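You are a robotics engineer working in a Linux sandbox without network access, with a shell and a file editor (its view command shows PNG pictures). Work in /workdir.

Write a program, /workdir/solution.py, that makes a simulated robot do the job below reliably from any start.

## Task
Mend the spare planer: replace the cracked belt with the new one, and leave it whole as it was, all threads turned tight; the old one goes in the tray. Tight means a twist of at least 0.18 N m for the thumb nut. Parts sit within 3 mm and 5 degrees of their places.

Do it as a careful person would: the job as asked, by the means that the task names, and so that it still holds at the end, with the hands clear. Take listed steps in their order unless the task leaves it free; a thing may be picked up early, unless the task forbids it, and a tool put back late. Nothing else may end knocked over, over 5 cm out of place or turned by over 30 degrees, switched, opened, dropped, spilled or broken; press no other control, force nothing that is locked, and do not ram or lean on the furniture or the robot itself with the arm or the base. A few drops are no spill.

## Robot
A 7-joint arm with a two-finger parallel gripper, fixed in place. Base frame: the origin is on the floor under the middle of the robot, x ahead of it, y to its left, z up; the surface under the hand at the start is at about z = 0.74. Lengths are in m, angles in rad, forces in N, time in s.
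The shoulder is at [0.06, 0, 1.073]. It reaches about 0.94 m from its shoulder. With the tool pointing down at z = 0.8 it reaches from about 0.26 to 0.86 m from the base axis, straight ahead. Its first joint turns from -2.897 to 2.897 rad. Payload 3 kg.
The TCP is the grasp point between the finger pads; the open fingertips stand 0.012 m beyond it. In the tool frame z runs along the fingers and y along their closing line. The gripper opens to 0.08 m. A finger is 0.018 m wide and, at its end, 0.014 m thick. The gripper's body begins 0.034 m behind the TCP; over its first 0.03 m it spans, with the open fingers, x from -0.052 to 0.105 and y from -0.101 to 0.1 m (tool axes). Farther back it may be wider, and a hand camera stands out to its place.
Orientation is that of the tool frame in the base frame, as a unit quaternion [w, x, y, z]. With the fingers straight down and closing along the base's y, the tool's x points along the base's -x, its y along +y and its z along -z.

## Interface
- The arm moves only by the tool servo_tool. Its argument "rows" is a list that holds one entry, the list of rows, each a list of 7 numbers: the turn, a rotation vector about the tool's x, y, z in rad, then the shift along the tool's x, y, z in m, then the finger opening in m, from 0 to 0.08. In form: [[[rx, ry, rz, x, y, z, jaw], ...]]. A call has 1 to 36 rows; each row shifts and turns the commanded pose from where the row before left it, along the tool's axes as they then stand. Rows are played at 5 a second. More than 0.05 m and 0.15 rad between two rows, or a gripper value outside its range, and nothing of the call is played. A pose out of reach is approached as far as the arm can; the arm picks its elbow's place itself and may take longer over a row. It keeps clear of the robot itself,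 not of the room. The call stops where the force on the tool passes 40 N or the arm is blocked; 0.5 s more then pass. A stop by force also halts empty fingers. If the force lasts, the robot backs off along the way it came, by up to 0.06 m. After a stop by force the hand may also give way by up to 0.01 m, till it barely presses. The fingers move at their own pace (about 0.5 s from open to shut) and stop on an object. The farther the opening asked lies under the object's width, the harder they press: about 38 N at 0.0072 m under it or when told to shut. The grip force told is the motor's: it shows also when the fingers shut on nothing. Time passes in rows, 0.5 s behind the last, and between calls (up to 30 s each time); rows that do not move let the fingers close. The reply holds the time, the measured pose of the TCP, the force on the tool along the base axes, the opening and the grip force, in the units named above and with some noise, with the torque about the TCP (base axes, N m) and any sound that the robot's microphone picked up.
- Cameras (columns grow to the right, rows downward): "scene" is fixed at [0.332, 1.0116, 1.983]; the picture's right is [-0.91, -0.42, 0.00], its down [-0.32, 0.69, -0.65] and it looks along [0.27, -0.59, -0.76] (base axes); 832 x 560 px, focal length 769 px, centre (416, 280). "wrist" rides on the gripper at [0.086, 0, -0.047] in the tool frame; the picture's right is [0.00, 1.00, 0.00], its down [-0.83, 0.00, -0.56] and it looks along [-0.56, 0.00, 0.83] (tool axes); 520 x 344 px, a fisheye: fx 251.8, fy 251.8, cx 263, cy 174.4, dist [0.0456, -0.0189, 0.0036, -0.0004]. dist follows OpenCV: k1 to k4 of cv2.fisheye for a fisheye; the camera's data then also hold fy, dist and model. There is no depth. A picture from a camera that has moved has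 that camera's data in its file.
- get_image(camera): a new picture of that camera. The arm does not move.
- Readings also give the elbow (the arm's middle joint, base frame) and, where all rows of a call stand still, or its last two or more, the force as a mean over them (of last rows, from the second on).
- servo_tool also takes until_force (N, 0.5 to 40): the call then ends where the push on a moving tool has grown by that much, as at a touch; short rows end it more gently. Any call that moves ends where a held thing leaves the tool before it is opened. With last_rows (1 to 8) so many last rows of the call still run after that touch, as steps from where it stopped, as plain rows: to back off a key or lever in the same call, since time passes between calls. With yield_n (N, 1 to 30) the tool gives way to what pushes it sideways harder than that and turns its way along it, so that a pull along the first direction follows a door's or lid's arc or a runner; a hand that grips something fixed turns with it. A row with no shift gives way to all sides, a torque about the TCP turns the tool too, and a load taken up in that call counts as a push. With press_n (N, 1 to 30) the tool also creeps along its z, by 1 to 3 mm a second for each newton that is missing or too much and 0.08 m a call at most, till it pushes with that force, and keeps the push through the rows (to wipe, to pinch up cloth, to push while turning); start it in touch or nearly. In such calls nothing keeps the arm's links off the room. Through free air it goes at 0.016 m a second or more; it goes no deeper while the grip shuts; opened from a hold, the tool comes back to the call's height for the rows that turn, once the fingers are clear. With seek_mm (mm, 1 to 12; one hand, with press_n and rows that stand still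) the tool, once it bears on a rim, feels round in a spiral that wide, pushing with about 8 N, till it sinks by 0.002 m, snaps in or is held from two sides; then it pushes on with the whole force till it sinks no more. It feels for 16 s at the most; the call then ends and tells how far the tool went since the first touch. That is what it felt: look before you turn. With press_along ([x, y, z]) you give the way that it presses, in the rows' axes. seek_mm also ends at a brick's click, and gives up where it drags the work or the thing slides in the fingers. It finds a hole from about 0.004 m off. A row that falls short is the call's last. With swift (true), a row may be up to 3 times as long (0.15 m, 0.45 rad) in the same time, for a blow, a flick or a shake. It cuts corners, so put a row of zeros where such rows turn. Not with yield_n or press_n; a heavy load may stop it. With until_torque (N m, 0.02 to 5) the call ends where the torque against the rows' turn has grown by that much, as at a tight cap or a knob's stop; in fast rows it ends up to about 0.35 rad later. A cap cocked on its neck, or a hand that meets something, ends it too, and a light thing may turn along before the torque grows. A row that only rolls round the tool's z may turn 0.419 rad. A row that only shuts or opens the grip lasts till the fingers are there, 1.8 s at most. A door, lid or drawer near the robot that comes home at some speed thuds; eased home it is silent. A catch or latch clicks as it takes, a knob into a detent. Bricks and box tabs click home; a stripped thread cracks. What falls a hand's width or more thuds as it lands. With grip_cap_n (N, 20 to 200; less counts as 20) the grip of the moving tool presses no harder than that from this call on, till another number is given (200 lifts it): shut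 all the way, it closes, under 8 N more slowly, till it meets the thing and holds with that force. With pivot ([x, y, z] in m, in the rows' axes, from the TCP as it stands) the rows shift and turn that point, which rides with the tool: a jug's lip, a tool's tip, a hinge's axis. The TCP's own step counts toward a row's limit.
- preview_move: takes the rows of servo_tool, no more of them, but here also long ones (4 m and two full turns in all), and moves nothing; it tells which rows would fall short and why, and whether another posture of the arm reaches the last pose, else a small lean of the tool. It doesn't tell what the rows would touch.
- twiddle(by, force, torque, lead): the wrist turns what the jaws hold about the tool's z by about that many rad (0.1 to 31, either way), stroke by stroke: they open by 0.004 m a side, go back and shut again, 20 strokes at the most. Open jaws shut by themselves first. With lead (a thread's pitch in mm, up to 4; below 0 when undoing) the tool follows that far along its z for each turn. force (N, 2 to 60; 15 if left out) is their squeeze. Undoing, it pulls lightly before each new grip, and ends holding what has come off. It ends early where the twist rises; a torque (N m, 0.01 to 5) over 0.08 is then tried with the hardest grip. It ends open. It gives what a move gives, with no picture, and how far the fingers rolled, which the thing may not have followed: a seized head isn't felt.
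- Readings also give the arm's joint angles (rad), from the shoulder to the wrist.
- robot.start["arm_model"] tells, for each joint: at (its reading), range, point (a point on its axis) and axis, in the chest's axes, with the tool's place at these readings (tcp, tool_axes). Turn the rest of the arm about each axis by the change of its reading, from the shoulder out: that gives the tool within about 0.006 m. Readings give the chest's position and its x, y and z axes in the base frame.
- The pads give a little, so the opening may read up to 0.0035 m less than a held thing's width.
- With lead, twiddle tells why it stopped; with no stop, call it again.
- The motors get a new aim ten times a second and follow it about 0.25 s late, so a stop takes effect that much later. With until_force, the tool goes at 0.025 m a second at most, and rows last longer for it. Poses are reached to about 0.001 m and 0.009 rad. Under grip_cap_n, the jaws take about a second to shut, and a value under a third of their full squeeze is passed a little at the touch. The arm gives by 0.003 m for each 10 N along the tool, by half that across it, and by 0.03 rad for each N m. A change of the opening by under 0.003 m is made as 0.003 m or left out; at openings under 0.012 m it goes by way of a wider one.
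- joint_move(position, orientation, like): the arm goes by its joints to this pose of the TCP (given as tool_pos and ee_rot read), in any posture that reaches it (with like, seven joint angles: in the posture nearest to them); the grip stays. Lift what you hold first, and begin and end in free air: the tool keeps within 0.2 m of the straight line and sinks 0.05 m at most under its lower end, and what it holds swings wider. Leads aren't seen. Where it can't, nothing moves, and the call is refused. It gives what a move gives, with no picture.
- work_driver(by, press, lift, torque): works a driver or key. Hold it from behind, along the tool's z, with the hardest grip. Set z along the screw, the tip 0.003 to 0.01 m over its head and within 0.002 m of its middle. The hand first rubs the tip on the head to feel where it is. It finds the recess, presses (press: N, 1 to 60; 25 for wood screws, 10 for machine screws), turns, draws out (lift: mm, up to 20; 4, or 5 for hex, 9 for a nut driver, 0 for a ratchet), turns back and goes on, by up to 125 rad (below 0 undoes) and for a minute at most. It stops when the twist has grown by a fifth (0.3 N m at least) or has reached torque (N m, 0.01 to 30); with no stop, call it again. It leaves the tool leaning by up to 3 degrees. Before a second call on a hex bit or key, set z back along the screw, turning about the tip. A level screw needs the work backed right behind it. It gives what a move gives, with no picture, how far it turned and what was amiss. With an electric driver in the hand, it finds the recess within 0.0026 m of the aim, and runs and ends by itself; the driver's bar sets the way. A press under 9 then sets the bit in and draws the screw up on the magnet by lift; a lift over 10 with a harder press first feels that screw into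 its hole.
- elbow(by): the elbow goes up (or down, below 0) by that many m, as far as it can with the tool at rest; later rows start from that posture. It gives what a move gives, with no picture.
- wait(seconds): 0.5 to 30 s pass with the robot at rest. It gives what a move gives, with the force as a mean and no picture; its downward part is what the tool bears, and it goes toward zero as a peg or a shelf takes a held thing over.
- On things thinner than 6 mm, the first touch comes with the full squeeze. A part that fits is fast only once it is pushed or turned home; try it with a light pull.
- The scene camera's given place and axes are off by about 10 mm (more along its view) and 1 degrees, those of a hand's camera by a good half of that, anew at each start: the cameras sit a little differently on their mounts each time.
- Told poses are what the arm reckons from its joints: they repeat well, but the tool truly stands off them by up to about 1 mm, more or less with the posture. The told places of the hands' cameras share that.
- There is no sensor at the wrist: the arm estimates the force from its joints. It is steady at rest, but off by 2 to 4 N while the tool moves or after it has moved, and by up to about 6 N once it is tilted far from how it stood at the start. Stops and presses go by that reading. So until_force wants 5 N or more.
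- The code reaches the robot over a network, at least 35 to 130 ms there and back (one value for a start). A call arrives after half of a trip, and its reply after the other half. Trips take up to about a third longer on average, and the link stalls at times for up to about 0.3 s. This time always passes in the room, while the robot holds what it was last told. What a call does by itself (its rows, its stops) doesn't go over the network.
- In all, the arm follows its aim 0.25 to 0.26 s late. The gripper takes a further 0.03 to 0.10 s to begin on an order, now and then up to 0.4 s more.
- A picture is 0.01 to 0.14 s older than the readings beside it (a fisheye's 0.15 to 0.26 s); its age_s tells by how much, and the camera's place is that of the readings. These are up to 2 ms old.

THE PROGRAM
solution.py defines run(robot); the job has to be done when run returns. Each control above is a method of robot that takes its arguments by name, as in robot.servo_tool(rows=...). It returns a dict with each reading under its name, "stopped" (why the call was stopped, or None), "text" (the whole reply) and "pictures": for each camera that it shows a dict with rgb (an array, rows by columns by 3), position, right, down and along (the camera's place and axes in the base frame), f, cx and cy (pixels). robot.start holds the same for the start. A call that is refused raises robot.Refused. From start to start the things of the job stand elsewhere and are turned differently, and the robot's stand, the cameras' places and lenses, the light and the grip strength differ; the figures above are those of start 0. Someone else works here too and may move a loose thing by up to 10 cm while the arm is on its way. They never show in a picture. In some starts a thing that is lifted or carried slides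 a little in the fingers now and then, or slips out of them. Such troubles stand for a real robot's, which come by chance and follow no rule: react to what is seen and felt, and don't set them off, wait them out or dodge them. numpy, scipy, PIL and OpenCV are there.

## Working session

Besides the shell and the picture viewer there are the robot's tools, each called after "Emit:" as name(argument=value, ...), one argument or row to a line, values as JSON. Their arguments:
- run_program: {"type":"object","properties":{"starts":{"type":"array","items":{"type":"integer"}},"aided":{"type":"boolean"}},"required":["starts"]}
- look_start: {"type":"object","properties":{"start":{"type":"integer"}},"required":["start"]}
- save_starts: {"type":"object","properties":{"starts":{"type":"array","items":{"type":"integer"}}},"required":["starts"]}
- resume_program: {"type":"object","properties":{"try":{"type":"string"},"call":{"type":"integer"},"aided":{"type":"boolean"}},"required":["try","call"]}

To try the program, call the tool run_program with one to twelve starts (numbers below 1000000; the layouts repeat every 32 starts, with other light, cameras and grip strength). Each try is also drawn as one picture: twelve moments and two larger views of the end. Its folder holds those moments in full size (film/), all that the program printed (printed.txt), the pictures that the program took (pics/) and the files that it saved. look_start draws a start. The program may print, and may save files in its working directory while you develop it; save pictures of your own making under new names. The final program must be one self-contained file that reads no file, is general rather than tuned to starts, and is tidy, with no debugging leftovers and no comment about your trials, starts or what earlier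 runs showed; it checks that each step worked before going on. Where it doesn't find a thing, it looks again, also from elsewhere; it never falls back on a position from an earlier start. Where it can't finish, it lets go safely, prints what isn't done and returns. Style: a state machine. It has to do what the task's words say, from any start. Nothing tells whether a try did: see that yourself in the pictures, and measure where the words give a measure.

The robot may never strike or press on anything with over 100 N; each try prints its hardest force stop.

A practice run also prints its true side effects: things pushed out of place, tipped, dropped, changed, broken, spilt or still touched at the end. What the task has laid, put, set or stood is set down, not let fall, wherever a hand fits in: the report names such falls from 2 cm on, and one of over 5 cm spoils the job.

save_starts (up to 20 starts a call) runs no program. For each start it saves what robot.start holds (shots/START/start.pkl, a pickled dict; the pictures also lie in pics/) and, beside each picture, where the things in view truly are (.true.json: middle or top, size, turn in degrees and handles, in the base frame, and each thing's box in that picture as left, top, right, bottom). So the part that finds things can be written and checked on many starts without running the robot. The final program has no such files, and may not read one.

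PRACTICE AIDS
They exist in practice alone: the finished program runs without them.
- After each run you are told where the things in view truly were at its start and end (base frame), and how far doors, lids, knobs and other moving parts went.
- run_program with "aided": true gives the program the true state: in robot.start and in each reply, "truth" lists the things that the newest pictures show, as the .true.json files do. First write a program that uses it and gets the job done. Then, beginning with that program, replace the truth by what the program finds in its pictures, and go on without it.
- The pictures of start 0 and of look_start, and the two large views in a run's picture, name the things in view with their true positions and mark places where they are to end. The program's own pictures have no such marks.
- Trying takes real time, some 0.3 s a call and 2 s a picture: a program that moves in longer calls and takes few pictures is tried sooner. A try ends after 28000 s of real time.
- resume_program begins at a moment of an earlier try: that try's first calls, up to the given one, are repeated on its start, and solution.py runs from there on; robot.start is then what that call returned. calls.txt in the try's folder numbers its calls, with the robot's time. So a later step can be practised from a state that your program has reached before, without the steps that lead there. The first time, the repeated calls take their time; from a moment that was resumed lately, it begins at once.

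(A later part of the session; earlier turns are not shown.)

```bash
cd /workdir && sed -n 400,740p src/f_job.py; cat dev/t_side3.py
```

```text
            self.arm.rise(0.015)
            return
        raise Trouble(f'the {part.name} does not come into the open')

    def clings(self, part, gap):
        """Whether the part has gone along with one of the pads, which have opened by the gap."""
        view = self.arm.look()
        fits = [fit([view], part.shape, view.tool @ frame(side * gap * Y) @ part.grip, (0.003,) * 3 + (0.03,) * 3,
                    (5, 3, 2, 2), about=view.tool) for side in (0, -1, 1)]
        pose, backed = max(fits, key=lambda found: found[1])
        between_pads = place(pose @ inverse(part.grip), np.zeros(3))
        return backed > CREDIBLE and abs(place(inverse(view.tool), between_pads)[1]) > 0.6 * gap

    def let_go(self):
        """Open the fingers and draw them back; an upright part that clings to a pad is gripped and let go anew."""
        part, self.held = self.held, None
        part.pose, gap = self.arm.pose @ part.grip, (part.hold.opening - self.arm.opening) / 2
        self.arm.grip(part.hold.opening)
        for _ in range(3):
            if tilt_of(part.pose) > TOPPLING or not self.clings(part, gap):
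                break
            self.arm.grip(0.0, grip_cap_n=GENTLE)
            self.arm.grip(part.hold.opening)
        self.arm.draw_back(0.02, 0.005)
        self.arm.draw_back(HOVER - 0.02)

    def lay_options(self, part, targets, leans):
        """Tool frames that lay the held part at the targets (cost, pose).

        The part is level, leans outward, or gives as much as the hand needs to stand less aslant.
        A hand that lies nearly flat has to point away from the robot, or the forearm comes too low.
        """
        options = []
        for cost, target in targets:
            level, middle = target @ inverse(part.grip), place(target, part.middle)
            outward, upward = np.cross(heading(azimuth(middle)), Z), unit(np.cross(level[:3, 2], -Z))
            gives = [lean_of(level) - most for most in np.radians([70, 60, 49, 40, 32, 24, 12])]
            turns = [lean * outward for lean in np.radians(leans)] + [give * upward for give in gives if give > 0]
            for turn in turns:
                tool = turned(level, middle, turn)
                points = np.vstack([place(tool @ part.grip, part.points), finger_points(tool, part.hold.opening)])
                if lean_of(tool) < np.radians(71 if tool[:3, 2] @ heading(azimuth(middle)) > 0.8 else 50):
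                    options.append((cost + 14 * np.linalg.norm(turn), resting(tool, points, target[2, 3]),
                                    part.hold.opening, target))
        return options

    def lay_down(self, part, targets, leans):
        """Set the held part down at the best of the targets and let go of it."""
        blocks = self.blocks()
        tool, target = self.choose(self.lay_options(part, targets, leans), blocks, blocks)
        self.travel(drawn_in(shifted(tool, 0.04 * Z)))
        self.inspect(part)
        targets = [(cost + 5 * apart(target, other)[0] + apart(target, other)[1], other) for cost, other in targets]
        tool, target = self.choose(self.lay_options(part, targets, leans), blocks, blocks)
        self.travel(drawn_in(shifted(tool, 0.04 * Z)))
        self.arm.move(shifted(tool, 0.02 * Z), 0.01)
        if self.arm.feel_down(shifted(tool, -0.001 * Z), 6) > 0.012:
            raise Trouble(f'something is in the way of the {part.name}')
        self.let_go()
        if tilt_of(part.pose) > TOPPLING:
            self.locate(part)
        else:
            part.pose = frame([*part.pose[:2, 3], target[2, 3]], yaw_of(part.pose))
            self.review(part)

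    def park(self, part):
        """Lay the held part on bare table in front of the cradle."""
        wish = np.array([-0.165, -0.13 if part is self.cover else 0.0 if part is self.nut else 0.1])
        blocks, targets = self.blocks(), []
        for x in (-0.145, -0.165, -0.19):
            for y in np.arange(-0.25, 0.26, 0.04):
                for yaw in np.radians(range(0, 360, 30)):
                    target = self.cradle @ frame([x, y, 0], yaw)
                    points = place(target, part.points)
                    if ground(blocks, points, 0.035).max() > TABLE_Z:
                        continue
                    around = place(target, 1.3 * part.points * [1, 1, 0])[None]
                    bare = self.table_view.read(self.table_view.map('table'), self.table_view.project(around)).mean()
                    askew = 0.0 if part is self.nut else abs(np.sin(yaw))
                    targets.append((5 * np.linalg.norm([x, y] - wish) + 3 * (1 - bare) + 0.5 * askew, target))
        if not targets:
            raise Trouble('there is no free place on the table')
        self.lay_down(part, sorted(targets, key=lambda target: target[0])[:120], (0, -12, 12))

    def in_tray(self, points):
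        """How far the points keep inside the tray's walls."""
        inside = place(inverse(self.tray), points)[:, :2]
        return (TRAY_INSIDE / 2 - np.abs(inside)).min()

    def scrap(self, part):
        """Lay the held part in the tray."""
        points = np.vstack([part.points, finger_points(inverse(part.grip), part.hold.opening)])
        targets = []
        for x in np.arange(-0.03, 0.031, 0.01):
            for y in np.arange(-0.03, 0.031, 0.01):
                for yaw in np.radians(range(0, 360, 15)):
                    target = lifted(self.tray, TRAY_FLOOR_Z) @ frame([x, y, 0], yaw)
                    gap = self.in_tray(place(target, points))
                    if gap > 0.006:
                        targets.append((0.03 / gap, target))
        self.lay_down(part, targets, (0, 5, 10, 15))

    def put_on(self, part):
        """Bring the held part down onto the drive; gives the height that is left over its seat."""
        def goal():
            turn = yaw_of(self.cradle) - yaw_of(self.drive @ inverse(part.grip) @ DOWN) if part is self.nut else 0.0
            return self.seat(part) @ frame(yaw=turn) @ inverse(part.grip)

        self.travel(shifted(goal(), (part.fall + 0.02) * Z))
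        self.inspect(part)
        if not part.is_held_well():
            raise Trouble(f'the {part.name} has moved in the fingers')
        tool = goal()
        self.arm.move(shifted(tool, part.fall * Z), 0.005)
        left = self.arm.feel_down(shifted(tool, -0.0005 * Z), 6, 0.002)
        for radius, too_high in ((3, min(part.play, 0.002)), (5, part.play)):
            if left > too_high:
                self.arm.feel_round(radius)
                left = self.arm.pose[2, 3] - tool[2, 3]
        return left


# ------------------------------------------------------------------------------ the job

class State(Enum):
    SURVEY = 'find the planer, the tray and the new belt'
    UNSCREW_NUT = 'take off the thumb nut'
    PARK_NUT = 'lay the thumb nut aside'
    LIFT_COVER = 'take off the belt cover'
    PARK_COVER = 'lay the belt cover aside'
    PULL_OLD_BELT = 'take off the cracked belt'
    SCRAP_OLD_BELT = 'lay the cracked belt in the tray'
    TAKE_NEW_BELT = 'take the new belt'
    FIT_NEW_BELT = 'put the new belt on the pulleys'
    TAKE_COVER = 'take the belt cover'
    FIT_COVER = 'put the belt cover back'
    TAKE_NUT = 'take the thumb nut'
    START_NUT = 'put the thumb nut on its stud'
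    TIGHTEN_NUT = 'turn the thumb nut tight'
    DONE = 'done'


# Where the job goes on after trouble in a state that begins with a part in the hand.
FALL_BACK = {State.PARK_NUT: State.UNSCREW_NUT, State.PARK_COVER: State.LIFT_COVER,
             State.SCRAP_OLD_BELT: State.PULL_OLD_BELT, State.FIT_NEW_BELT: State.TAKE_NEW_BELT,
             State.FIT_COVER: State.TAKE_COVER, State.START_NUT: State.TAKE_NUT, State.TIGHTEN_NUT: State.TAKE_NUT}
MOST_VISITS = 8
TIGHT = 0.35            # N m asked of the wrist, whose reading is rough


class Job(Bench):
    """The state machine.  Each state has a method of its name that gives the next state."""

    def __init__(self, robot):
        super().__init__(robot)
        self.visits = Counter()

    def run(self):
        state = State.SURVEY
        while state is not State.DONE and self.visits[state] < MOST_VISITS:
            self.visits[state] += 1
            try:
                state = getattr(self, state.name.lower())()
            except (Trouble, self.robot.Refused) as trouble:
                print(f'Trouble in "{state.value}": {trouble}')
                self.free_hand(isinstance(trouble, Slipped))
                state = FALL_BACK.get(state, state)
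                if self.held is not None:
                    break
        self.withdraw()
        steps = list(State)
        undone = [step.value for step in steps[steps.index(state):-1]]
        print('Not done: ' + '; '.join(undone) if undone else 'The planer has its new belt.')

    def free_hand(self, slipped):
        """After trouble: get clear, lay down what is still held, and straighten the arm."""
        for attempt in range(3):
            try:
                if slipped and self.held is not None:
                    self.held.pose, self.held.lost = self.arm.pose @ self.held.grip, True
                    self.held = None
                if self.arm.aim[2, 3] < PLATE_Z + 0.15:
                    self.arm.move(drawn_in(shifted(self.arm.aim, 0.04 * Z)), 0.01)
                if not slipped and (self.held is None or attempt):
                    self.arm.unwind()
                if self.held is not None:
                    self.park(self.held)
                return
            except (Trouble, self.robot.Refused) as trouble:
                slipped = isinstance(trouble, Slipped)
        self.withdraw()

    def withdraw(self):
        """Set what is held down where it is, and bring the empty hand well over the work."""
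        try:
            if self.held is not None:
                self.held.lost = True
                if self.arm.move(lifted(self.arm.aim, TABLE_Z), 0.004, until_force=6) == SHORT:
                    raise Trouble(f'the {self.held.name} cannot be set down')
                self.let_go()
            self.arm.move(drawn_in(lifted(self.arm.aim, max(self.arm.aim[2, 3], PLATE_Z + 0.2))))
        except (Trouble, self.robot.Refused) as trouble:
            print(f'Trouble in getting clear: {trouble}')
            if isinstance(trouble, Slipped):
                self.held = None

    def is_aside(self, part):
        """Whether a part that has been off the drive lies on the table, out of the way."""
        if part.lost:
            self.locate(part)
        return not part.fitted and part.lowest < TABLE_Z + 0.003

    def survey(self):
        self.drive = None
        self.find_planer()
        self.calibrate_camera()
        self.find_card()
        self.locate(self.new_belt)
        self.table_view = self.look_at(place(self.cradle, [-0.17, 0.0, 0]), 0.3)
        self.find_tray()
        return State.UNSCREW_NUT

    def unscrew_nut(self):
        if self.is_aside(self.nut):
            return State.LIFT_COVER
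        self.take(self.nut)
        return State.PARK_NUT

    def park_nut(self):
        self.park(self.nut)
        return State.LIFT_COVER if self.is_aside(self.nut) else State.UNSCREW_NUT

    def lift_cover(self):
        if self.is_aside(self.cover):
            return State.PULL_OLD_BELT
        self.take(self.cover)
        return State.PARK_COVER

    def park_cover(self):
        self.park(self.cover)
        return State.PULL_OLD_BELT if self.is_aside(self.cover) else State.LIFT_COVER

    def is_scrapped(self):
        part = self.old_belt
        return not part.fitted and self.in_tray(place(part.pose, part.points)) > -0.005

    def take_until(self, part, is_good):
        """Take a part; as long as only an awkward hold reaches it, lay it in the open and take it anew."""
        for _ in range(5):
            self.take(part)
            if is_good():
                return
            self.park(part)
        raise Trouble(f'the {part.name} cannot be held well')

    def pull_old_belt(self):
        """Also a belt that has fallen into the tray is taken up, to be set down there."""
        self.find_tray()
        if self.visits[State.PULL_OLD_BELT] == MOST_VISITS and self.is_scrapped():
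            print('Not done: the cracked belt has fallen into the tray and could not be set down anew')
            return State.TAKE_NEW_BELT
        self.take_until(self.old_belt, lambda: lean_of(inverse(self.old_belt.grip)) < 0.45)
        return State.SCRAP_OLD_BELT

    def scrap_old_belt(self):
        self.scrap(self.old_belt)
        self.find_tray()
        return State.TAKE_NEW_BELT if self.is_scrapped() else State.PULL_OLD_BELT

    def take_new_belt(self):
        self.take_until(self.new_belt, self.new_belt.is_held_well)
        return State.FIT_NEW_BELT

    def fit_new_belt(self):
        if self.put_on(self.new_belt) > 0.007:
            raise Trouble('the new belt does not go over the pulleys')
        self.let_go()
        if not self.is_seated(self.new_belt):
            raise Trouble('the new belt does not sit on the pulleys')
        return State.TAKE_COVER

    def take_cover(self):
        self.take_until(self.cover, self.cover.is_held_well)
        return State.FIT_COVER

    def fit_cover(self):
        if self.put_on(self.cover) > 0.006:
            raise Trouble('the belt cover does not go over the drive')
        self.let_go()
        if not self.is_seated(self.cover):
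            raise Trouble('the belt cover does not sit on its plate')
        return State.TAKE_NUT

    def take_nut(self):
        self.take_until(self.nut, self.nut.is_held_well)
        return State.START_NUT

    def start_nut(self):
        if self.put_on(self.nut) > self.nut.play:
            raise Trouble('the thumb nut does not find its stud')
        self.held, self.arm.least_opening, self.nut.fitted = None, None, True
        return State.TIGHTEN_NUT

    def turn_nut(self, by, torque):
        """Turn the nut on, with the fingertips clear of the cover; gives how far, and whether the twist rose."""
        lowest = PLATE_Z + NUT_SEAT + 0.0145
        if self.arm.pose[2, 3] < lowest:
            self.arm.move(lifted(self.arm.aim, lowest + 0.001))
        stop, rolled = self.arm.twiddle(by=by, force=30, torque=torque, lead=1000 * LEAD)
        return rolled, 'torque asked' in stop

    def tighten_nut(self):
        """The wrist's reading is rough: a rise of the twist counts only at the thread's end, and is tried again."""
        total, tight = 0.0, False
        for torque in (TIGHT,) * 5 + (0.85 * TIGHT,) * 3:
            rolled, rose = self.turn_nut(31, torque)
            total += rolled
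            tight = rose and total > 2 * np.pi * (THREAD / LEAD - 0.2)
            if tight:
                self.turn_nut(2, torque)
                break
        self.arm.grip(self.nut.hold.opening)
        self.arm.ease_wrist(1.5)
        self.arm.rise(HOVER)
        if not (self.is_seated(self.nut) and tight and self.nut.pose[2, 3] < PLATE_Z + NUT_SEAT + 0.0015):
            raise Trouble('the thumb nut is not tight')
        return State.DONE


def run(robot):
    Job(robot).run()
exec(open("dev/t_side.py").read().split("\nif __name__")[0])
G=StandingBelt('x',False,Shape(Rim(oval(0.0206),0,0.012)),'streak')
T={'055_start25':([0.559,-0.167,0.758],-23,90),'055_start8':([0.602,-0.018,0.758],-97,90)}
k=int(sys.argv[1])
for i,c in enumerate([c for c in cases(RUNS) if c['name']=='cracked belt' and c['state'][1]!='survey']):
    if i%2!=k: continue
    if c['run'] in T: t=T[c['run']]; c['truth']=(np.array(t[0]),t[1],t[2])
    try: b,part,fx,pt,vs=setup(c)
    except Exception as e: continue
    t0=time.time()
    pos=c['truth'] is not None and np.linalg.norm(c['truth'][0][:2]-pt[:2])<.17
    pose,bk=find_part(vs[:3],G,pt,.18,fx); s=f"{i} {c['run'][1:]} {c['ns'][0]} {'+' if pos else '-'} far {off(c,part,pose)} {bk:.2f} tilt {0 if pose is None else round(np.degrees(tilt_of(pose)))}"
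    if len(vs)>3 and pose is not None:
        pose,bk=find_part(vs,G,place(pose,part.middle),.08,fx); s+=f" near {off(c,part,pose)} {bk:.2f}"
    print(s,f"was {c['was']}",c['truth'][2] if pos else '',(place(inverse(b.cradle),place(pose,part.middle))*1e3).round() if pose is not None else '',f"{time.time()-t0:.0f}s",flush=True)
```

```bash
cd /workdir && cat dev/t_side.py; sed -n 1,200p src/b_vision.py
```

```text
exec(open("dev/t_search.py").read().split("\nif __name__")[0])
def onside(centre, yaw_deg, part):
    out=[]
    for flip in (0, np.pi):
        for s in (1,-1):
            out.append(frame(centre, np.radians(yaw_deg)+flip)@twist([0,0,0,s*np.pi/2,0,0])@twist([0,0,0,0,0,np.arcsin(.003/HALF_SPAN)*-s])@frame(-part.middle))
    return out
if __name__=='__main__':
  for run,ns,at,centre,yaw in (('055_start25',[142,145,148],(-92,-45),[0.559,-0.167,0.758],-23),('055_start25',[151,154,157],(-180,0),[0.559,-0.167,0.758],-23),('055_start8',[178,181,184],(-180,0),[0.602,-0.018,0.758],-97),('055_start8',[187,190,193],(-90,0),[0.602,-0.018,0.758],-97)):
    st=sorted(glob.glob(f'runs/{run}/state_*pull_old*'))[1]
    c=dict(run=run,name='cracked belt',ns=ns,at=at,state=(int(st.split('state_')[1][:4]),'pull_old_belt'))
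    b,part,fx,pt,vs=setup(c)
    vol=Volume(vs,part.material,pt,.18,fx)
    best=None
    for g in onside(centre,yaw,part):
        mid=g@frame(part.middle)
        p=align(vs,part.shape,g,(0.01,)*3+(0.2,)*3,(7,5,3,2),about=mid)
        t=[tally(v,part.shape,p) for v in vs]
        print(run,ns,'true start',(place(p,part.middle)*1e3).round(),round(np.degrees(tilt_of(p))),[(round(h),n) for h,n in t],'vol',round(vol.score(part,p[:3,:3],place(p,part.middle)),3), 'low', round(place(p,part.points)[:,2].min(),4))
    for g in vol.guesses(part)[:8]:
        print('   guess',(place(g,part.middle)*1e3).round(),round(np.degrees(tilt_of(g))),round(vol.score(part,g[:3,:3],place(g,part.middle)),3))
    cv2.imwrite(f'v/streak_{run}_{ns[0]}.png',np.hstack([(v.map('streak')*255).astype(np.uint8) for v in vs]))


# ------------------------------------------------------------------------------ pictures

def ramp(value, low, high):
    """0 at `low`, 1 at `high`, and even between them."""
    return np.clip((value - low) / (high - low), 0, 1)


class View:
    """A picture with its camera.  `mount` corrects the camera's told place and `gains` its colours."""

    def __init__(self, picture, mount=None, gains=1.0, tool=None, opening=0.0):
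        axes = np.array([picture['right'], picture['down'], picture['along']], float).T
        left, _, right = np.linalg.svd(axes)
        self.told = frame(picture['position'], turn=left @ right)
        self.mount = np.eye(4) if mount is None else mount
        self.gains, self.tool, self.opening = gains, tool, opening
        self.focal = np.array([picture['f'], picture.get('fy', picture['f'])])
        self.centre = np.array([picture['cx'], picture['cy']]) - 0.5
        self.dist = picture.get('dist')
        self.rgb = cv2.GaussianBlur(np.asarray(picture['rgb'], np.float32), (0, 0), 0.6)
        self.maps = {}

    @property
    def camera(self):
        return self.told @ self.mount

    @property
    def eye(self):
        return self.camera[:3, 3]

    def pixels(self, seen):
        """Pixels of points that are given in the camera's frame."""
        if self.dist is None:
            return seen[..., :2] / np.maximum(seen[..., 2:], 1e-6) * self.focal + self.centre
        radius = np.hypot(seen[..., 0], seen[..., 1]) + 1e-12
        angle = np.minimum(np.arctan2(radius, seen[..., 2]), 1.8)
        bent = angle * np.polyval([*self.dist[::-1], 1.0], angle ** 2)
        return seen[..., :2] * (bent / radius)[..., None] * self.focal + self.centre

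    def project(self, points):
        return self.pixels(place(inverse(self.camera), points))

    def read(self, image, pixels):
        """Values of an image at a two-dimensional array of pixels; 0 outside."""
        pixels = pixels.astype(np.float32)
        return cv2.remap(image, pixels[..., 0], pixels[..., 1], cv2.INTER_LINEAR)

    def map(self, name):
        """How much each pixel looks like a material, from 0 to 1, as the method `_name` tells."""
        if name not in self.maps:
            self.maps[name] = getattr(self, '_' + name)().astype(np.float32)
        return self.maps[name]

    def _tints(self):
        """Per pixel: red over green, green over blue, and brightness."""
        r, g, b = np.moveaxis(self.rgb * self.gains, 2, 0)
        return np.dstack([(r - g) / (r + g + 16), (g - b) / (g + b + 16), np.maximum(np.maximum(r, g), b)])

    def _yellow(self):
        red, yellow, _ = np.moveaxis(self.map('tints'), 2, 0)
        return ramp(yellow - 0.8 * np.abs(red - 0.04), 0.04, 0.22)

    def _brass(self):
        red, yellow, bright = np.moveaxis(self.map('tints'), 2, 0)
        glare = 0.1 * ramp(bright, 150, 240)
        return ramp(yellow + glare - 0.9 * np.maximum(np.abs(red - 0.04) - 0.04, 0), 0.09, 0.22)

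    def _teal(self):
        red, yellow, _ = np.moveaxis(self.map('tints'), 2, 0)
        return ramp(-red - np.abs(yellow + 0.06), 0.03, 0.25)

    def _black(self):
        red, yellow, bright = np.moveaxis(self.map('tints'), 2, 0)
        return ramp(red + yellow, 0.03, -0.035) * ramp(yellow - red, 0.07, 0.025) * ramp(bright, 170, 70)

    def _dark(self):
        return ramp(np.log(self.map('tints')[..., 2] + 10), np.log(170), np.log(30))

    def _dull(self):
        red, yellow, _ = np.moveaxis(self.map('tints'), 2, 0)
        return ramp(np.hypot(red - 0.035, yellow - 0.025), 0.13, 0.045)

    def _rubber(self):
        """Not bounded by 1, so that an edge between two dark things shows as well."""
        return np.maximum(np.log(200 / (self.map('tints')[..., 2] + 10)), 0) / 0.75 + 0.4 * self.map('dull')

    def _streak(self):
        """Narrow dull bands that are darker than what lies on both sides of them."""
        bright = self.map('tints')[..., 2]
        speck, band = (cv2.getStructuringElement(cv2.MORPH_ELLIPSE, (size, size)) for size in (3, 21))
        depth = cv2.morphologyEx(cv2.morphologyEx(np.log(bright + 10), cv2.MORPH_OPEN, speck), cv2.MORPH_BLACKHAT, band)
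        return ramp(depth, 0.05, 0.3) * (0.2 + 0.8 * self.map('dull')) * ramp(bright, 130, 80)

    def _grey(self):
        red, yellow, _ = np.moveaxis(self.map('tints'), 2, 0)
        return ramp(np.abs(red + 0.005), 0.06, 0.025) * ramp(yellow, 0.16, 0.1)

    def _white(self):
        return self.map('grey') * ramp(self.map('tints')[..., 2], 60, 105)

    def _table(self):
        red, yellow, bright = np.moveaxis(self.map('tints'), 2, 0)
        return ramp(np.abs(red - 0.06), 0.055, 0.04) * ramp(np.abs(yellow - 0.01), 0.08, 0.06) * (bright > 30)

    def _housing(self):
        red, yellow, _ = np.moveaxis(self.map('tints'), 2, 0)
        return ramp(-red - np.abs(yellow + 0.06), 0.12, 0.3)

    def _clear(self):
        """1 where the lens shows the room, 0 outside its circle and on the robot's hand."""
        clear = self.map('lens').copy()
        if self.tool is not None:
            for side in (-1, 1):
                for outline in FINGER:
                    corners = [[x, side * (self.opening / 2 + y), z] for x, y, z in outline]
                    hull = cv2.convexHull(self.project(place(self.tool, corners)).round().astype(np.int32))
                    cv2.fillConvexPoly(clear, hull, 0.0)
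            clear[-24:] = 0
        return cv2.erode(clear, np.ones((5, 5), np.uint8))

    def _lens(self):
        rows, columns = self.rgb.shape[:2]
        lens = np.zeros((rows, columns))
        lens[3:-3, 3:-3] = 1
        if self.dist is not None:
            v, u = np.mgrid[:rows, :columns]
            lens *= np.hypot(u - self.centre[0], v - self.centre[1]) < 1.02 * self.focal[0]
        return lens


def colour_gains(views, points):
    """Gains that undo the camera's cast and exposure, judged by the commonest colour at points of the table."""
    colours = []
    for view in views:
        pixels = view.project(points)[None]
        colours.append(view.read(view.rgb, pixels)[view.read(view.map('clear'), pixels) > 0.99])
    colours = np.vstack(colours + [TABLE_COLOUR]) + 1.0
    hues = np.log(colours[:, ::2] / colours[:, 1:2])
    alike = np.linalg.norm(hues[:, None] - hues[None], axis=2) < 0.05
    return TABLE_COLOUR / np.median(colours[alike[alike.sum(1).argmax()]], axis=0)


# Pad and shank of a finger as convex bodies; y counts outward from the pad's face.
FINGER = [[(x, y, z) for x in (-0.011, 0.011) for y in (-0.001, 0.017) for z in (0.013, -0.012)],
          [(x, y, z) for x in (-0.012, 0.012)
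           for y, z in ((0, -0.008), (0.02, -0.002), (0.045, -0.034), (0.01, -0.034))]]


# ------------------------------------------------------------------------------ outlines

class Rim:
    """The contour of a prism, or a flat outline; a material with a minus lies outside it.

    With `side` 1 it shows only from above, with -1 only from below.
    """

    def __init__(self, outline, low, high, material=None, inner=False, side=0):
        self.points, self.normals = outline[0], -outline[1] if inner else outline[1]
        self.low, self.high, self.material, self.inner, self.side = low, high, material, inner, side

    def showing(self, facing, cap, up):
        """Which points of the upper or lower edge show, and the directions that lead off the material there."""
        if self.low == self.high:
            return np.full(len(facing), cap), self.normals
        return (facing > 0) != cap, self.normals + up * Z

    def edges(self, eye):
        """Points, tangents and outward directions of the edges that show from the eye."""
        if self.side and self.side * unit(eye - self.high * Z)[2] < 0.25:
            return np.zeros((0, 9))
        facing = (unit(eye - self.points) * self.normals).sum(1)
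        found = []
        for z, up, other in ((self.high, 1, self.low), (self.low, -1, self.high)):
            cap = up * (eye[2] - z) > 0
            shows, outward = self.showing(facing, cap, up)
            points = self.points + z * Z
            if self.inner and not cap:
                mouth = points + (eye - points) * min((other - z) / (eye[2] - z - 1e-9 * up), 1)
                shows &= (mouth @ self.normals.T - (self.points * self.normals).sum(1)).min(1) > 0.001
            found.append(np.c_[points, np.cross(Z, self.normals), outward][shows])
        return np.vstack(found)


class Wall(Rim):
    """The side of a prism, as a band that is darker than the faces next to it."""

    def showing(self, facing, cap, up):
        return facing > 0.15, np.tile(up * Z, (len(facing), 1))


class Sheet:
    """The four edges of a rectangle that leans back from its foot."""

    def __init__(self, width, height, lean, material):
        points, normals = oblong(height, width, 0.01)
        slope = twist([0, 0, 0, 0, -lean, 0])
        self.lines = np.c_[place(slope, points + height / 2 * X), place(slope, np.cross(Z, normals)),
                           place(slope, normals)]
```

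```bash
cd /workdir && sed -n 200,370p src/b_vision.py; cat res.sh rs.sh drop.sh; ls runs/055_start8 runs/055_start25 | head -60
```

```text
                           place(slope, normals)]
        self.material = material

    def edges(self, eye):
        return self.lines


class Shape:
    """A rigid thing as a set of rims; `hiders` are upright cylinders (x, radius, low, high) on it."""

    def __init__(self, *rims, hiders=()):
        self.rims, self.hiders = rims, hiders

    def edges(self, eye):
        for rim in self.rims:
            edges = rim.edges(eye)
            for at, radius, low, high in self.hiders:
                for z in np.linspace(low, high, 4):
                    share = (z - edges[:, 2]) / (eye[2] - edges[:, 2])
                    passing = edges[:, :3] + (eye - edges[:, :3]) * share[:, None]
                    hidden = np.hypot(passing[:, 0] - at, passing[:, 1]) < radius
                    edges = edges[~(hidden & (edges[:, 2] < low) & (share < 1))]
            if len(edges):
                yield rim, edges


COVER_RIM = Rim(oval(0.02635), 0, 0.0244, 'black')
COVER = Shape(COVER_RIM, Wall(oval(0.0238), 0, 0.0224, 'dark', inner=True, side=-1))
NUT = Shape(Rim(circle(0.0127, 0.0015), 0.004, 0.015, 'brass'), Rim(circle(0.003, 0.001), 0.015, 0.015, 'dark', side=1),
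            Rim(circle(0.003, 0.001), 0, 0, 'dark', side=-1))
NEW_BELT = Shape(Rim(oval(0.0206), 0, 0.012, 'yellow'), Rim(oval(0.0176), 0, 0.012, 'yellow', inner=True))
OLD_BELT = Shape(Wall(oval(0.0206), 0, 0.012, 'rubber'), Wall(oval(0.0176), 0, 0.012, 'rubber', inner=True))
CLOSED_DRIVE = Shape(COVER_RIM, Rim(circle(0.0128), 0.04, 0.04), hiders=[(0, 0.0145, 0.026, 0.04)])
OPEN_DRIVE = Shape(Rim(oval(0.0263), -0.0005, -0.0005, '-teal'),
                   Rim(circle(0.0145, at=-HALF_SPAN), 0.0202, 0.0202),
                   Rim(circle(0.0085, at=HALF_SPAN), 0.0202, 0.0202),
                   Rim(circle(0.0048, at=-HALF_SPAN), 0.0207, 0.0207),
                   Rim(circle(0.0048, at=HALF_SPAN), 0.0207, 0.0207),
                   hiders=[(-HALF_SPAN, 0.018, 0.002, 0.018), (HALF_SPAN, 0.012, 0.002, 0.018),
                           (0, 0.004, 0.021, STUD_TOP)])
TRAY = Shape(Wall(oblong(*TRAY_INSIDE, 0.008), TRAY_FLOOR_Z - TABLE_Z, TRAY_HEIGHT, 'dark', inner=True))
CARD = Shape(Sheet(*CARD_SIZE, CARD_LEAN, 'white'))


# ------------------------------------------------------------------------------ fitting

def match_edges(view, shape, pose, reach, mask='clear'):
    """Look for the shape's edges within `reach` pixels of where the pose puts them.

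    Gives rows of: point on the shape (3), normal in the picture (2), pixel found (2), weight.
    """
    seen = inverse(view.camera) @ pose
    steps = np.arange(-reach - 3, reach + 3.01, 0.5)
    rows = [np.zeros((0, 8))]
    for rim, edges in shape.edges(inverse(seen)[:3, 3]):
        points = edges[:, :3]
        pixel = view.pixels(place(seen, points))
        along = unit(view.pixels(place(seen, points + 1e-4 * edges[:, 3:6])) - pixel)
        outward = view.pixels(place(seen, points + 1e-4 * edges[:, 6:9])) - pixel
        normal = np.c_[along[:, 1], -along[:, 0]]
        normal *= np.sign((normal * outward).sum(1))[:, None]
        line = pixel[:, None] + steps[None, :, None] * normal[:, None]
        colour = sum(view.read(view.rgb, line + k * along[:, None]) for k in (-1.2, 0, 1.2)) / 3
        slope = np.linalg.norm(colour[:, 7:-5] - colour[:, 5:-7], axis=2)
        level = np.linalg.norm(colour[:, 6:-6], axis=2) + 40
        contrast = slope / level
        merit = np.sqrt(contrast)
        if rim.material:
            like = view.read(view.map(rim.material.lstrip('-')), line)
            drop = (like[:, 2:-10] - like[:, 10:-2]) * (-1 if rim.material[0] == '-' else 1)
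            merit = merit * (0.05 + ramp(drop, 0, 0.4))
        offsets = steps[6:-6]
        best = np.argmax(merit * np.exp(-0.5 * (offsets / (reach + 0.5)) ** 2), axis=1)
        index = np.arange(len(best))
        for _ in range(2):
            best = np.clip(best, 1, len(offsets) - 2)
            best = best - 1 + np.argmax([slope[index, best + k] for k in (-1, 0, 1)], axis=0)
        inside = (best > 0) & (best < len(offsets) - 1)
        best = np.clip(best, 1, len(offsets) - 2)
        before, peak, after = (slope[index, best + k] for k in (-1, 0, 1))
        offset = offsets[best] + 0.25 * np.clip((before - after) / (before - 2 * peak + after - 1e-9), -1, 1)
        weight = ramp(merit[index, best], 0.04, 0.2) * inside
        usable = view.read(view.map(mask), pixel[:, None])[:, 0] > 0.99
        rows.append(np.c_[points, normal, pixel + offset[:, None] * normal, weight][usable])
    return np.vstack(rows)


def misfit(view, camera, pose, matches):
    """Distances in pixels between the matched edges and the shape at the pose."""
    pixel = view.pixels(place(inverse(camera) @ pose, matches[:, :3]))
    return ((pixel - matches[:, 5:7]) * matches[:, 3:5]).sum(1)


def solve(residuals, weights, spread, tolerance):
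    """Robust Gauss-Newton from zero; `spread` is how far each unknown is expected to go."""
    free = np.flatnonzero(spread)
    x = np.zeros(len(spread))
    base = residuals(x)
    slopes = np.array([(residuals(np.eye(len(x))[k] * 1e-5) - base) / 1e-5 for k in free]).T
    scale = np.asarray(spread, float)[free]
    for _ in range(6):
        w = weights / (1 + ((base + slopes @ x[free]) / tolerance) ** 2) ** 2
        normal = slopes.T @ (slopes * w[:, None]) + np.diag(1 / scale ** 2)
        x[free] = -np.linalg.solve(normal, slopes.T @ (w * base))
    return x


FLAT = (0.01, 0.01, 0, 0, 0, 0.1)       # a thing that lies on a known level
LEVEL = (0.01, 0.01, 0.005, 0, 0, 0.1)
LOOSE = (0.01, 0.01, 0.01, 0.1, 0.1, 0.1)


def tally(view, shape, pose, mask='clear'):
    """How many of the shape's visible edge points a picture bears out, and how many there are."""
    matches = match_edges(view, shape, pose, 2.5, mask)
    return (matches[:, 7] * (np.abs(misfit(view, view.camera, pose, matches)) < 1.2)).sum(), len(matches)


def support(views, shape, pose, mask='clear'):
    """The share of the shape's visible edges that the pictures bear out."""
    hits, count = np.sum([tally(view, shape, pose, mask) for view in views], axis=0)
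    return hits / max(count, 20 * len(views))


def align(views, shape, pose, spread, reaches, mask='clear', about=None):
    """Move the shape onto the edges in the pictures.

    The spread counts along the shape's own axes, or along those of the frame `about`.
    """
    def moved(step):
        return pose @ twist(step) if about is None else about @ twist(step) @ inverse(about) @ pose

    for reach in reaches:
        matches = [match_edges(view, shape, pose, reach, mask) for view in views]
        if sum(map(len, matches)) < 8:
            break
        step = solve(lambda x: np.concatenate([misfit(view, view.camera, moved(x), m)
                                               for view, m in zip(views, matches)]),
                     np.concatenate([m[:, 7] for m in matches]), spread, 0.5 * reach)
        pose = moved(step)
    return pose


def fit(views, shape, pose, spread=FLAT, reaches=(8, 5, 3, 2, 2), mask='clear', about=None):
    """The aligned pose of a shape and the support for it."""
    pose = align(views, shape, pose, spread, reaches, mask, about)
    return pose, support(views, shape, pose, mask)


def fit_around(views, shape, pose, nudges, spread=FLAT, reaches=(8, 5, 3, 2, 2), mask='clear'):
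    """The best of several fits that begin at the pose changed by each nudge."""
    fits = [fit(views, shape, pose @ twist(np.array(nudge, float)), spread, reaches, mask) for nudge in nudges]
    return max(fits, key=lambda found: found[1])


def calibrate(views, shape, pose, mount, reaches):
    """Fit the camera's mount and the pose of a level shape to views from several sides."""
    for reach in reaches:
        matches = [match_edges(view, shape, pose, reach) for view in views]
        step = solve(lambda x: np.concatenate([misfit(view, view.camera @ twist(x[6:]), pose @ twist(x[:6]), m)
                                               for view, m in zip(views, matches)]),
                     np.concatenate([m[:, 7] for m in matches]),
                     FLAT + (0.004,) * 3 + (0.012,) * 3, max(0.5 * reach, 1.2))
        pose, mount = pose @ twist(step[:6]), mount @ twist(step[6:])
        for view in views:
            view.mount = mount
    return pose, mount
#!/bin/bash
# res.sh STATE_PKL : dev build that goes on from a pickled state
cd /workdir; ./build.sh dev; (echo "STATE = '/workdir/$1'"; cat dev/resume_any.py) >> solution.py
#!/bin/bash
# rs.sh RUN : troubles and searches
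grep -E '^(!|> (locate|search_round))|passed its limit|blocked|Trace|Error' runs/$1/log.txt | grep -vE "^! (put_on|find_tray): dropped" | sed -E 's/yaw //g; s/array\(//; s/  +/ /g' | awk '/search_round/{s=$0; if (s ~ /0\.[89][0-9]?\)$/ || s ~ /1\.0\)$/) next} {print}' | sed -E "s/'\[[0-9. -]+tilt/'[tilt/" | cut -c1-${2:-150}
#!/bin/bash
# drop.sh salt chance : dev build with injected drops
cd /workdir; ./build.sh dev; (echo "SALT, CHANCE = $1, $2"; cat dev/z_drop.py) >> solution.py
runs/055_start25:
calls.txt
film
film.png
log.txt
pics
printed.txt
solution.py
state_0000_survey.pkl
state_0057_unscrew_nut.pkl
state_0071_park_nut.pkl
state_0086_lift_cover.pkl
state_0096_park_cover.pkl
state_0111_pull_old_belt.pkl
state_0124_scrap_old_belt.pkl
state_0127_pull_old_belt.pkl
state_0248_pull_old_belt.pkl
state_0377_pull_old_belt.pkl
state_0489_pull_old_belt.pkl
state_0613_pull_old_belt.pkl
state_0725_pull_old_belt.pkl
state_0837_pull_old_belt.pkl
view_0003.pkl
view_0006.pkl
view_0009.pkl
view_0012.pkl
view_0015.pkl
view_0018.pkl
view_0021.pkl
view_0024.pkl
view_0027.pkl
view_0030.pkl
view_0033.pkl
view_0036.pkl
view_0039.pkl
view_0042.pkl
view_0045.pkl
view_0048.pkl
view_0051.pkl
view_0054.pkl
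view_0057.pkl
view_0061.pkl
view_0075.pkl
view_0082.pkl
view_0086.pkl
view_0090.pkl
view_0100.pkl
view_0107.pkl
view_0111.pkl
view_0114.pkl
view_0118.pkl
view_0130.pkl
view_0133.pkl
view_0136.pkl
view_0139.pkl
view_0142.pkl
view_0145.pkl
view_0148.pkl
view_0151.pkl
view_0154.pkl
```

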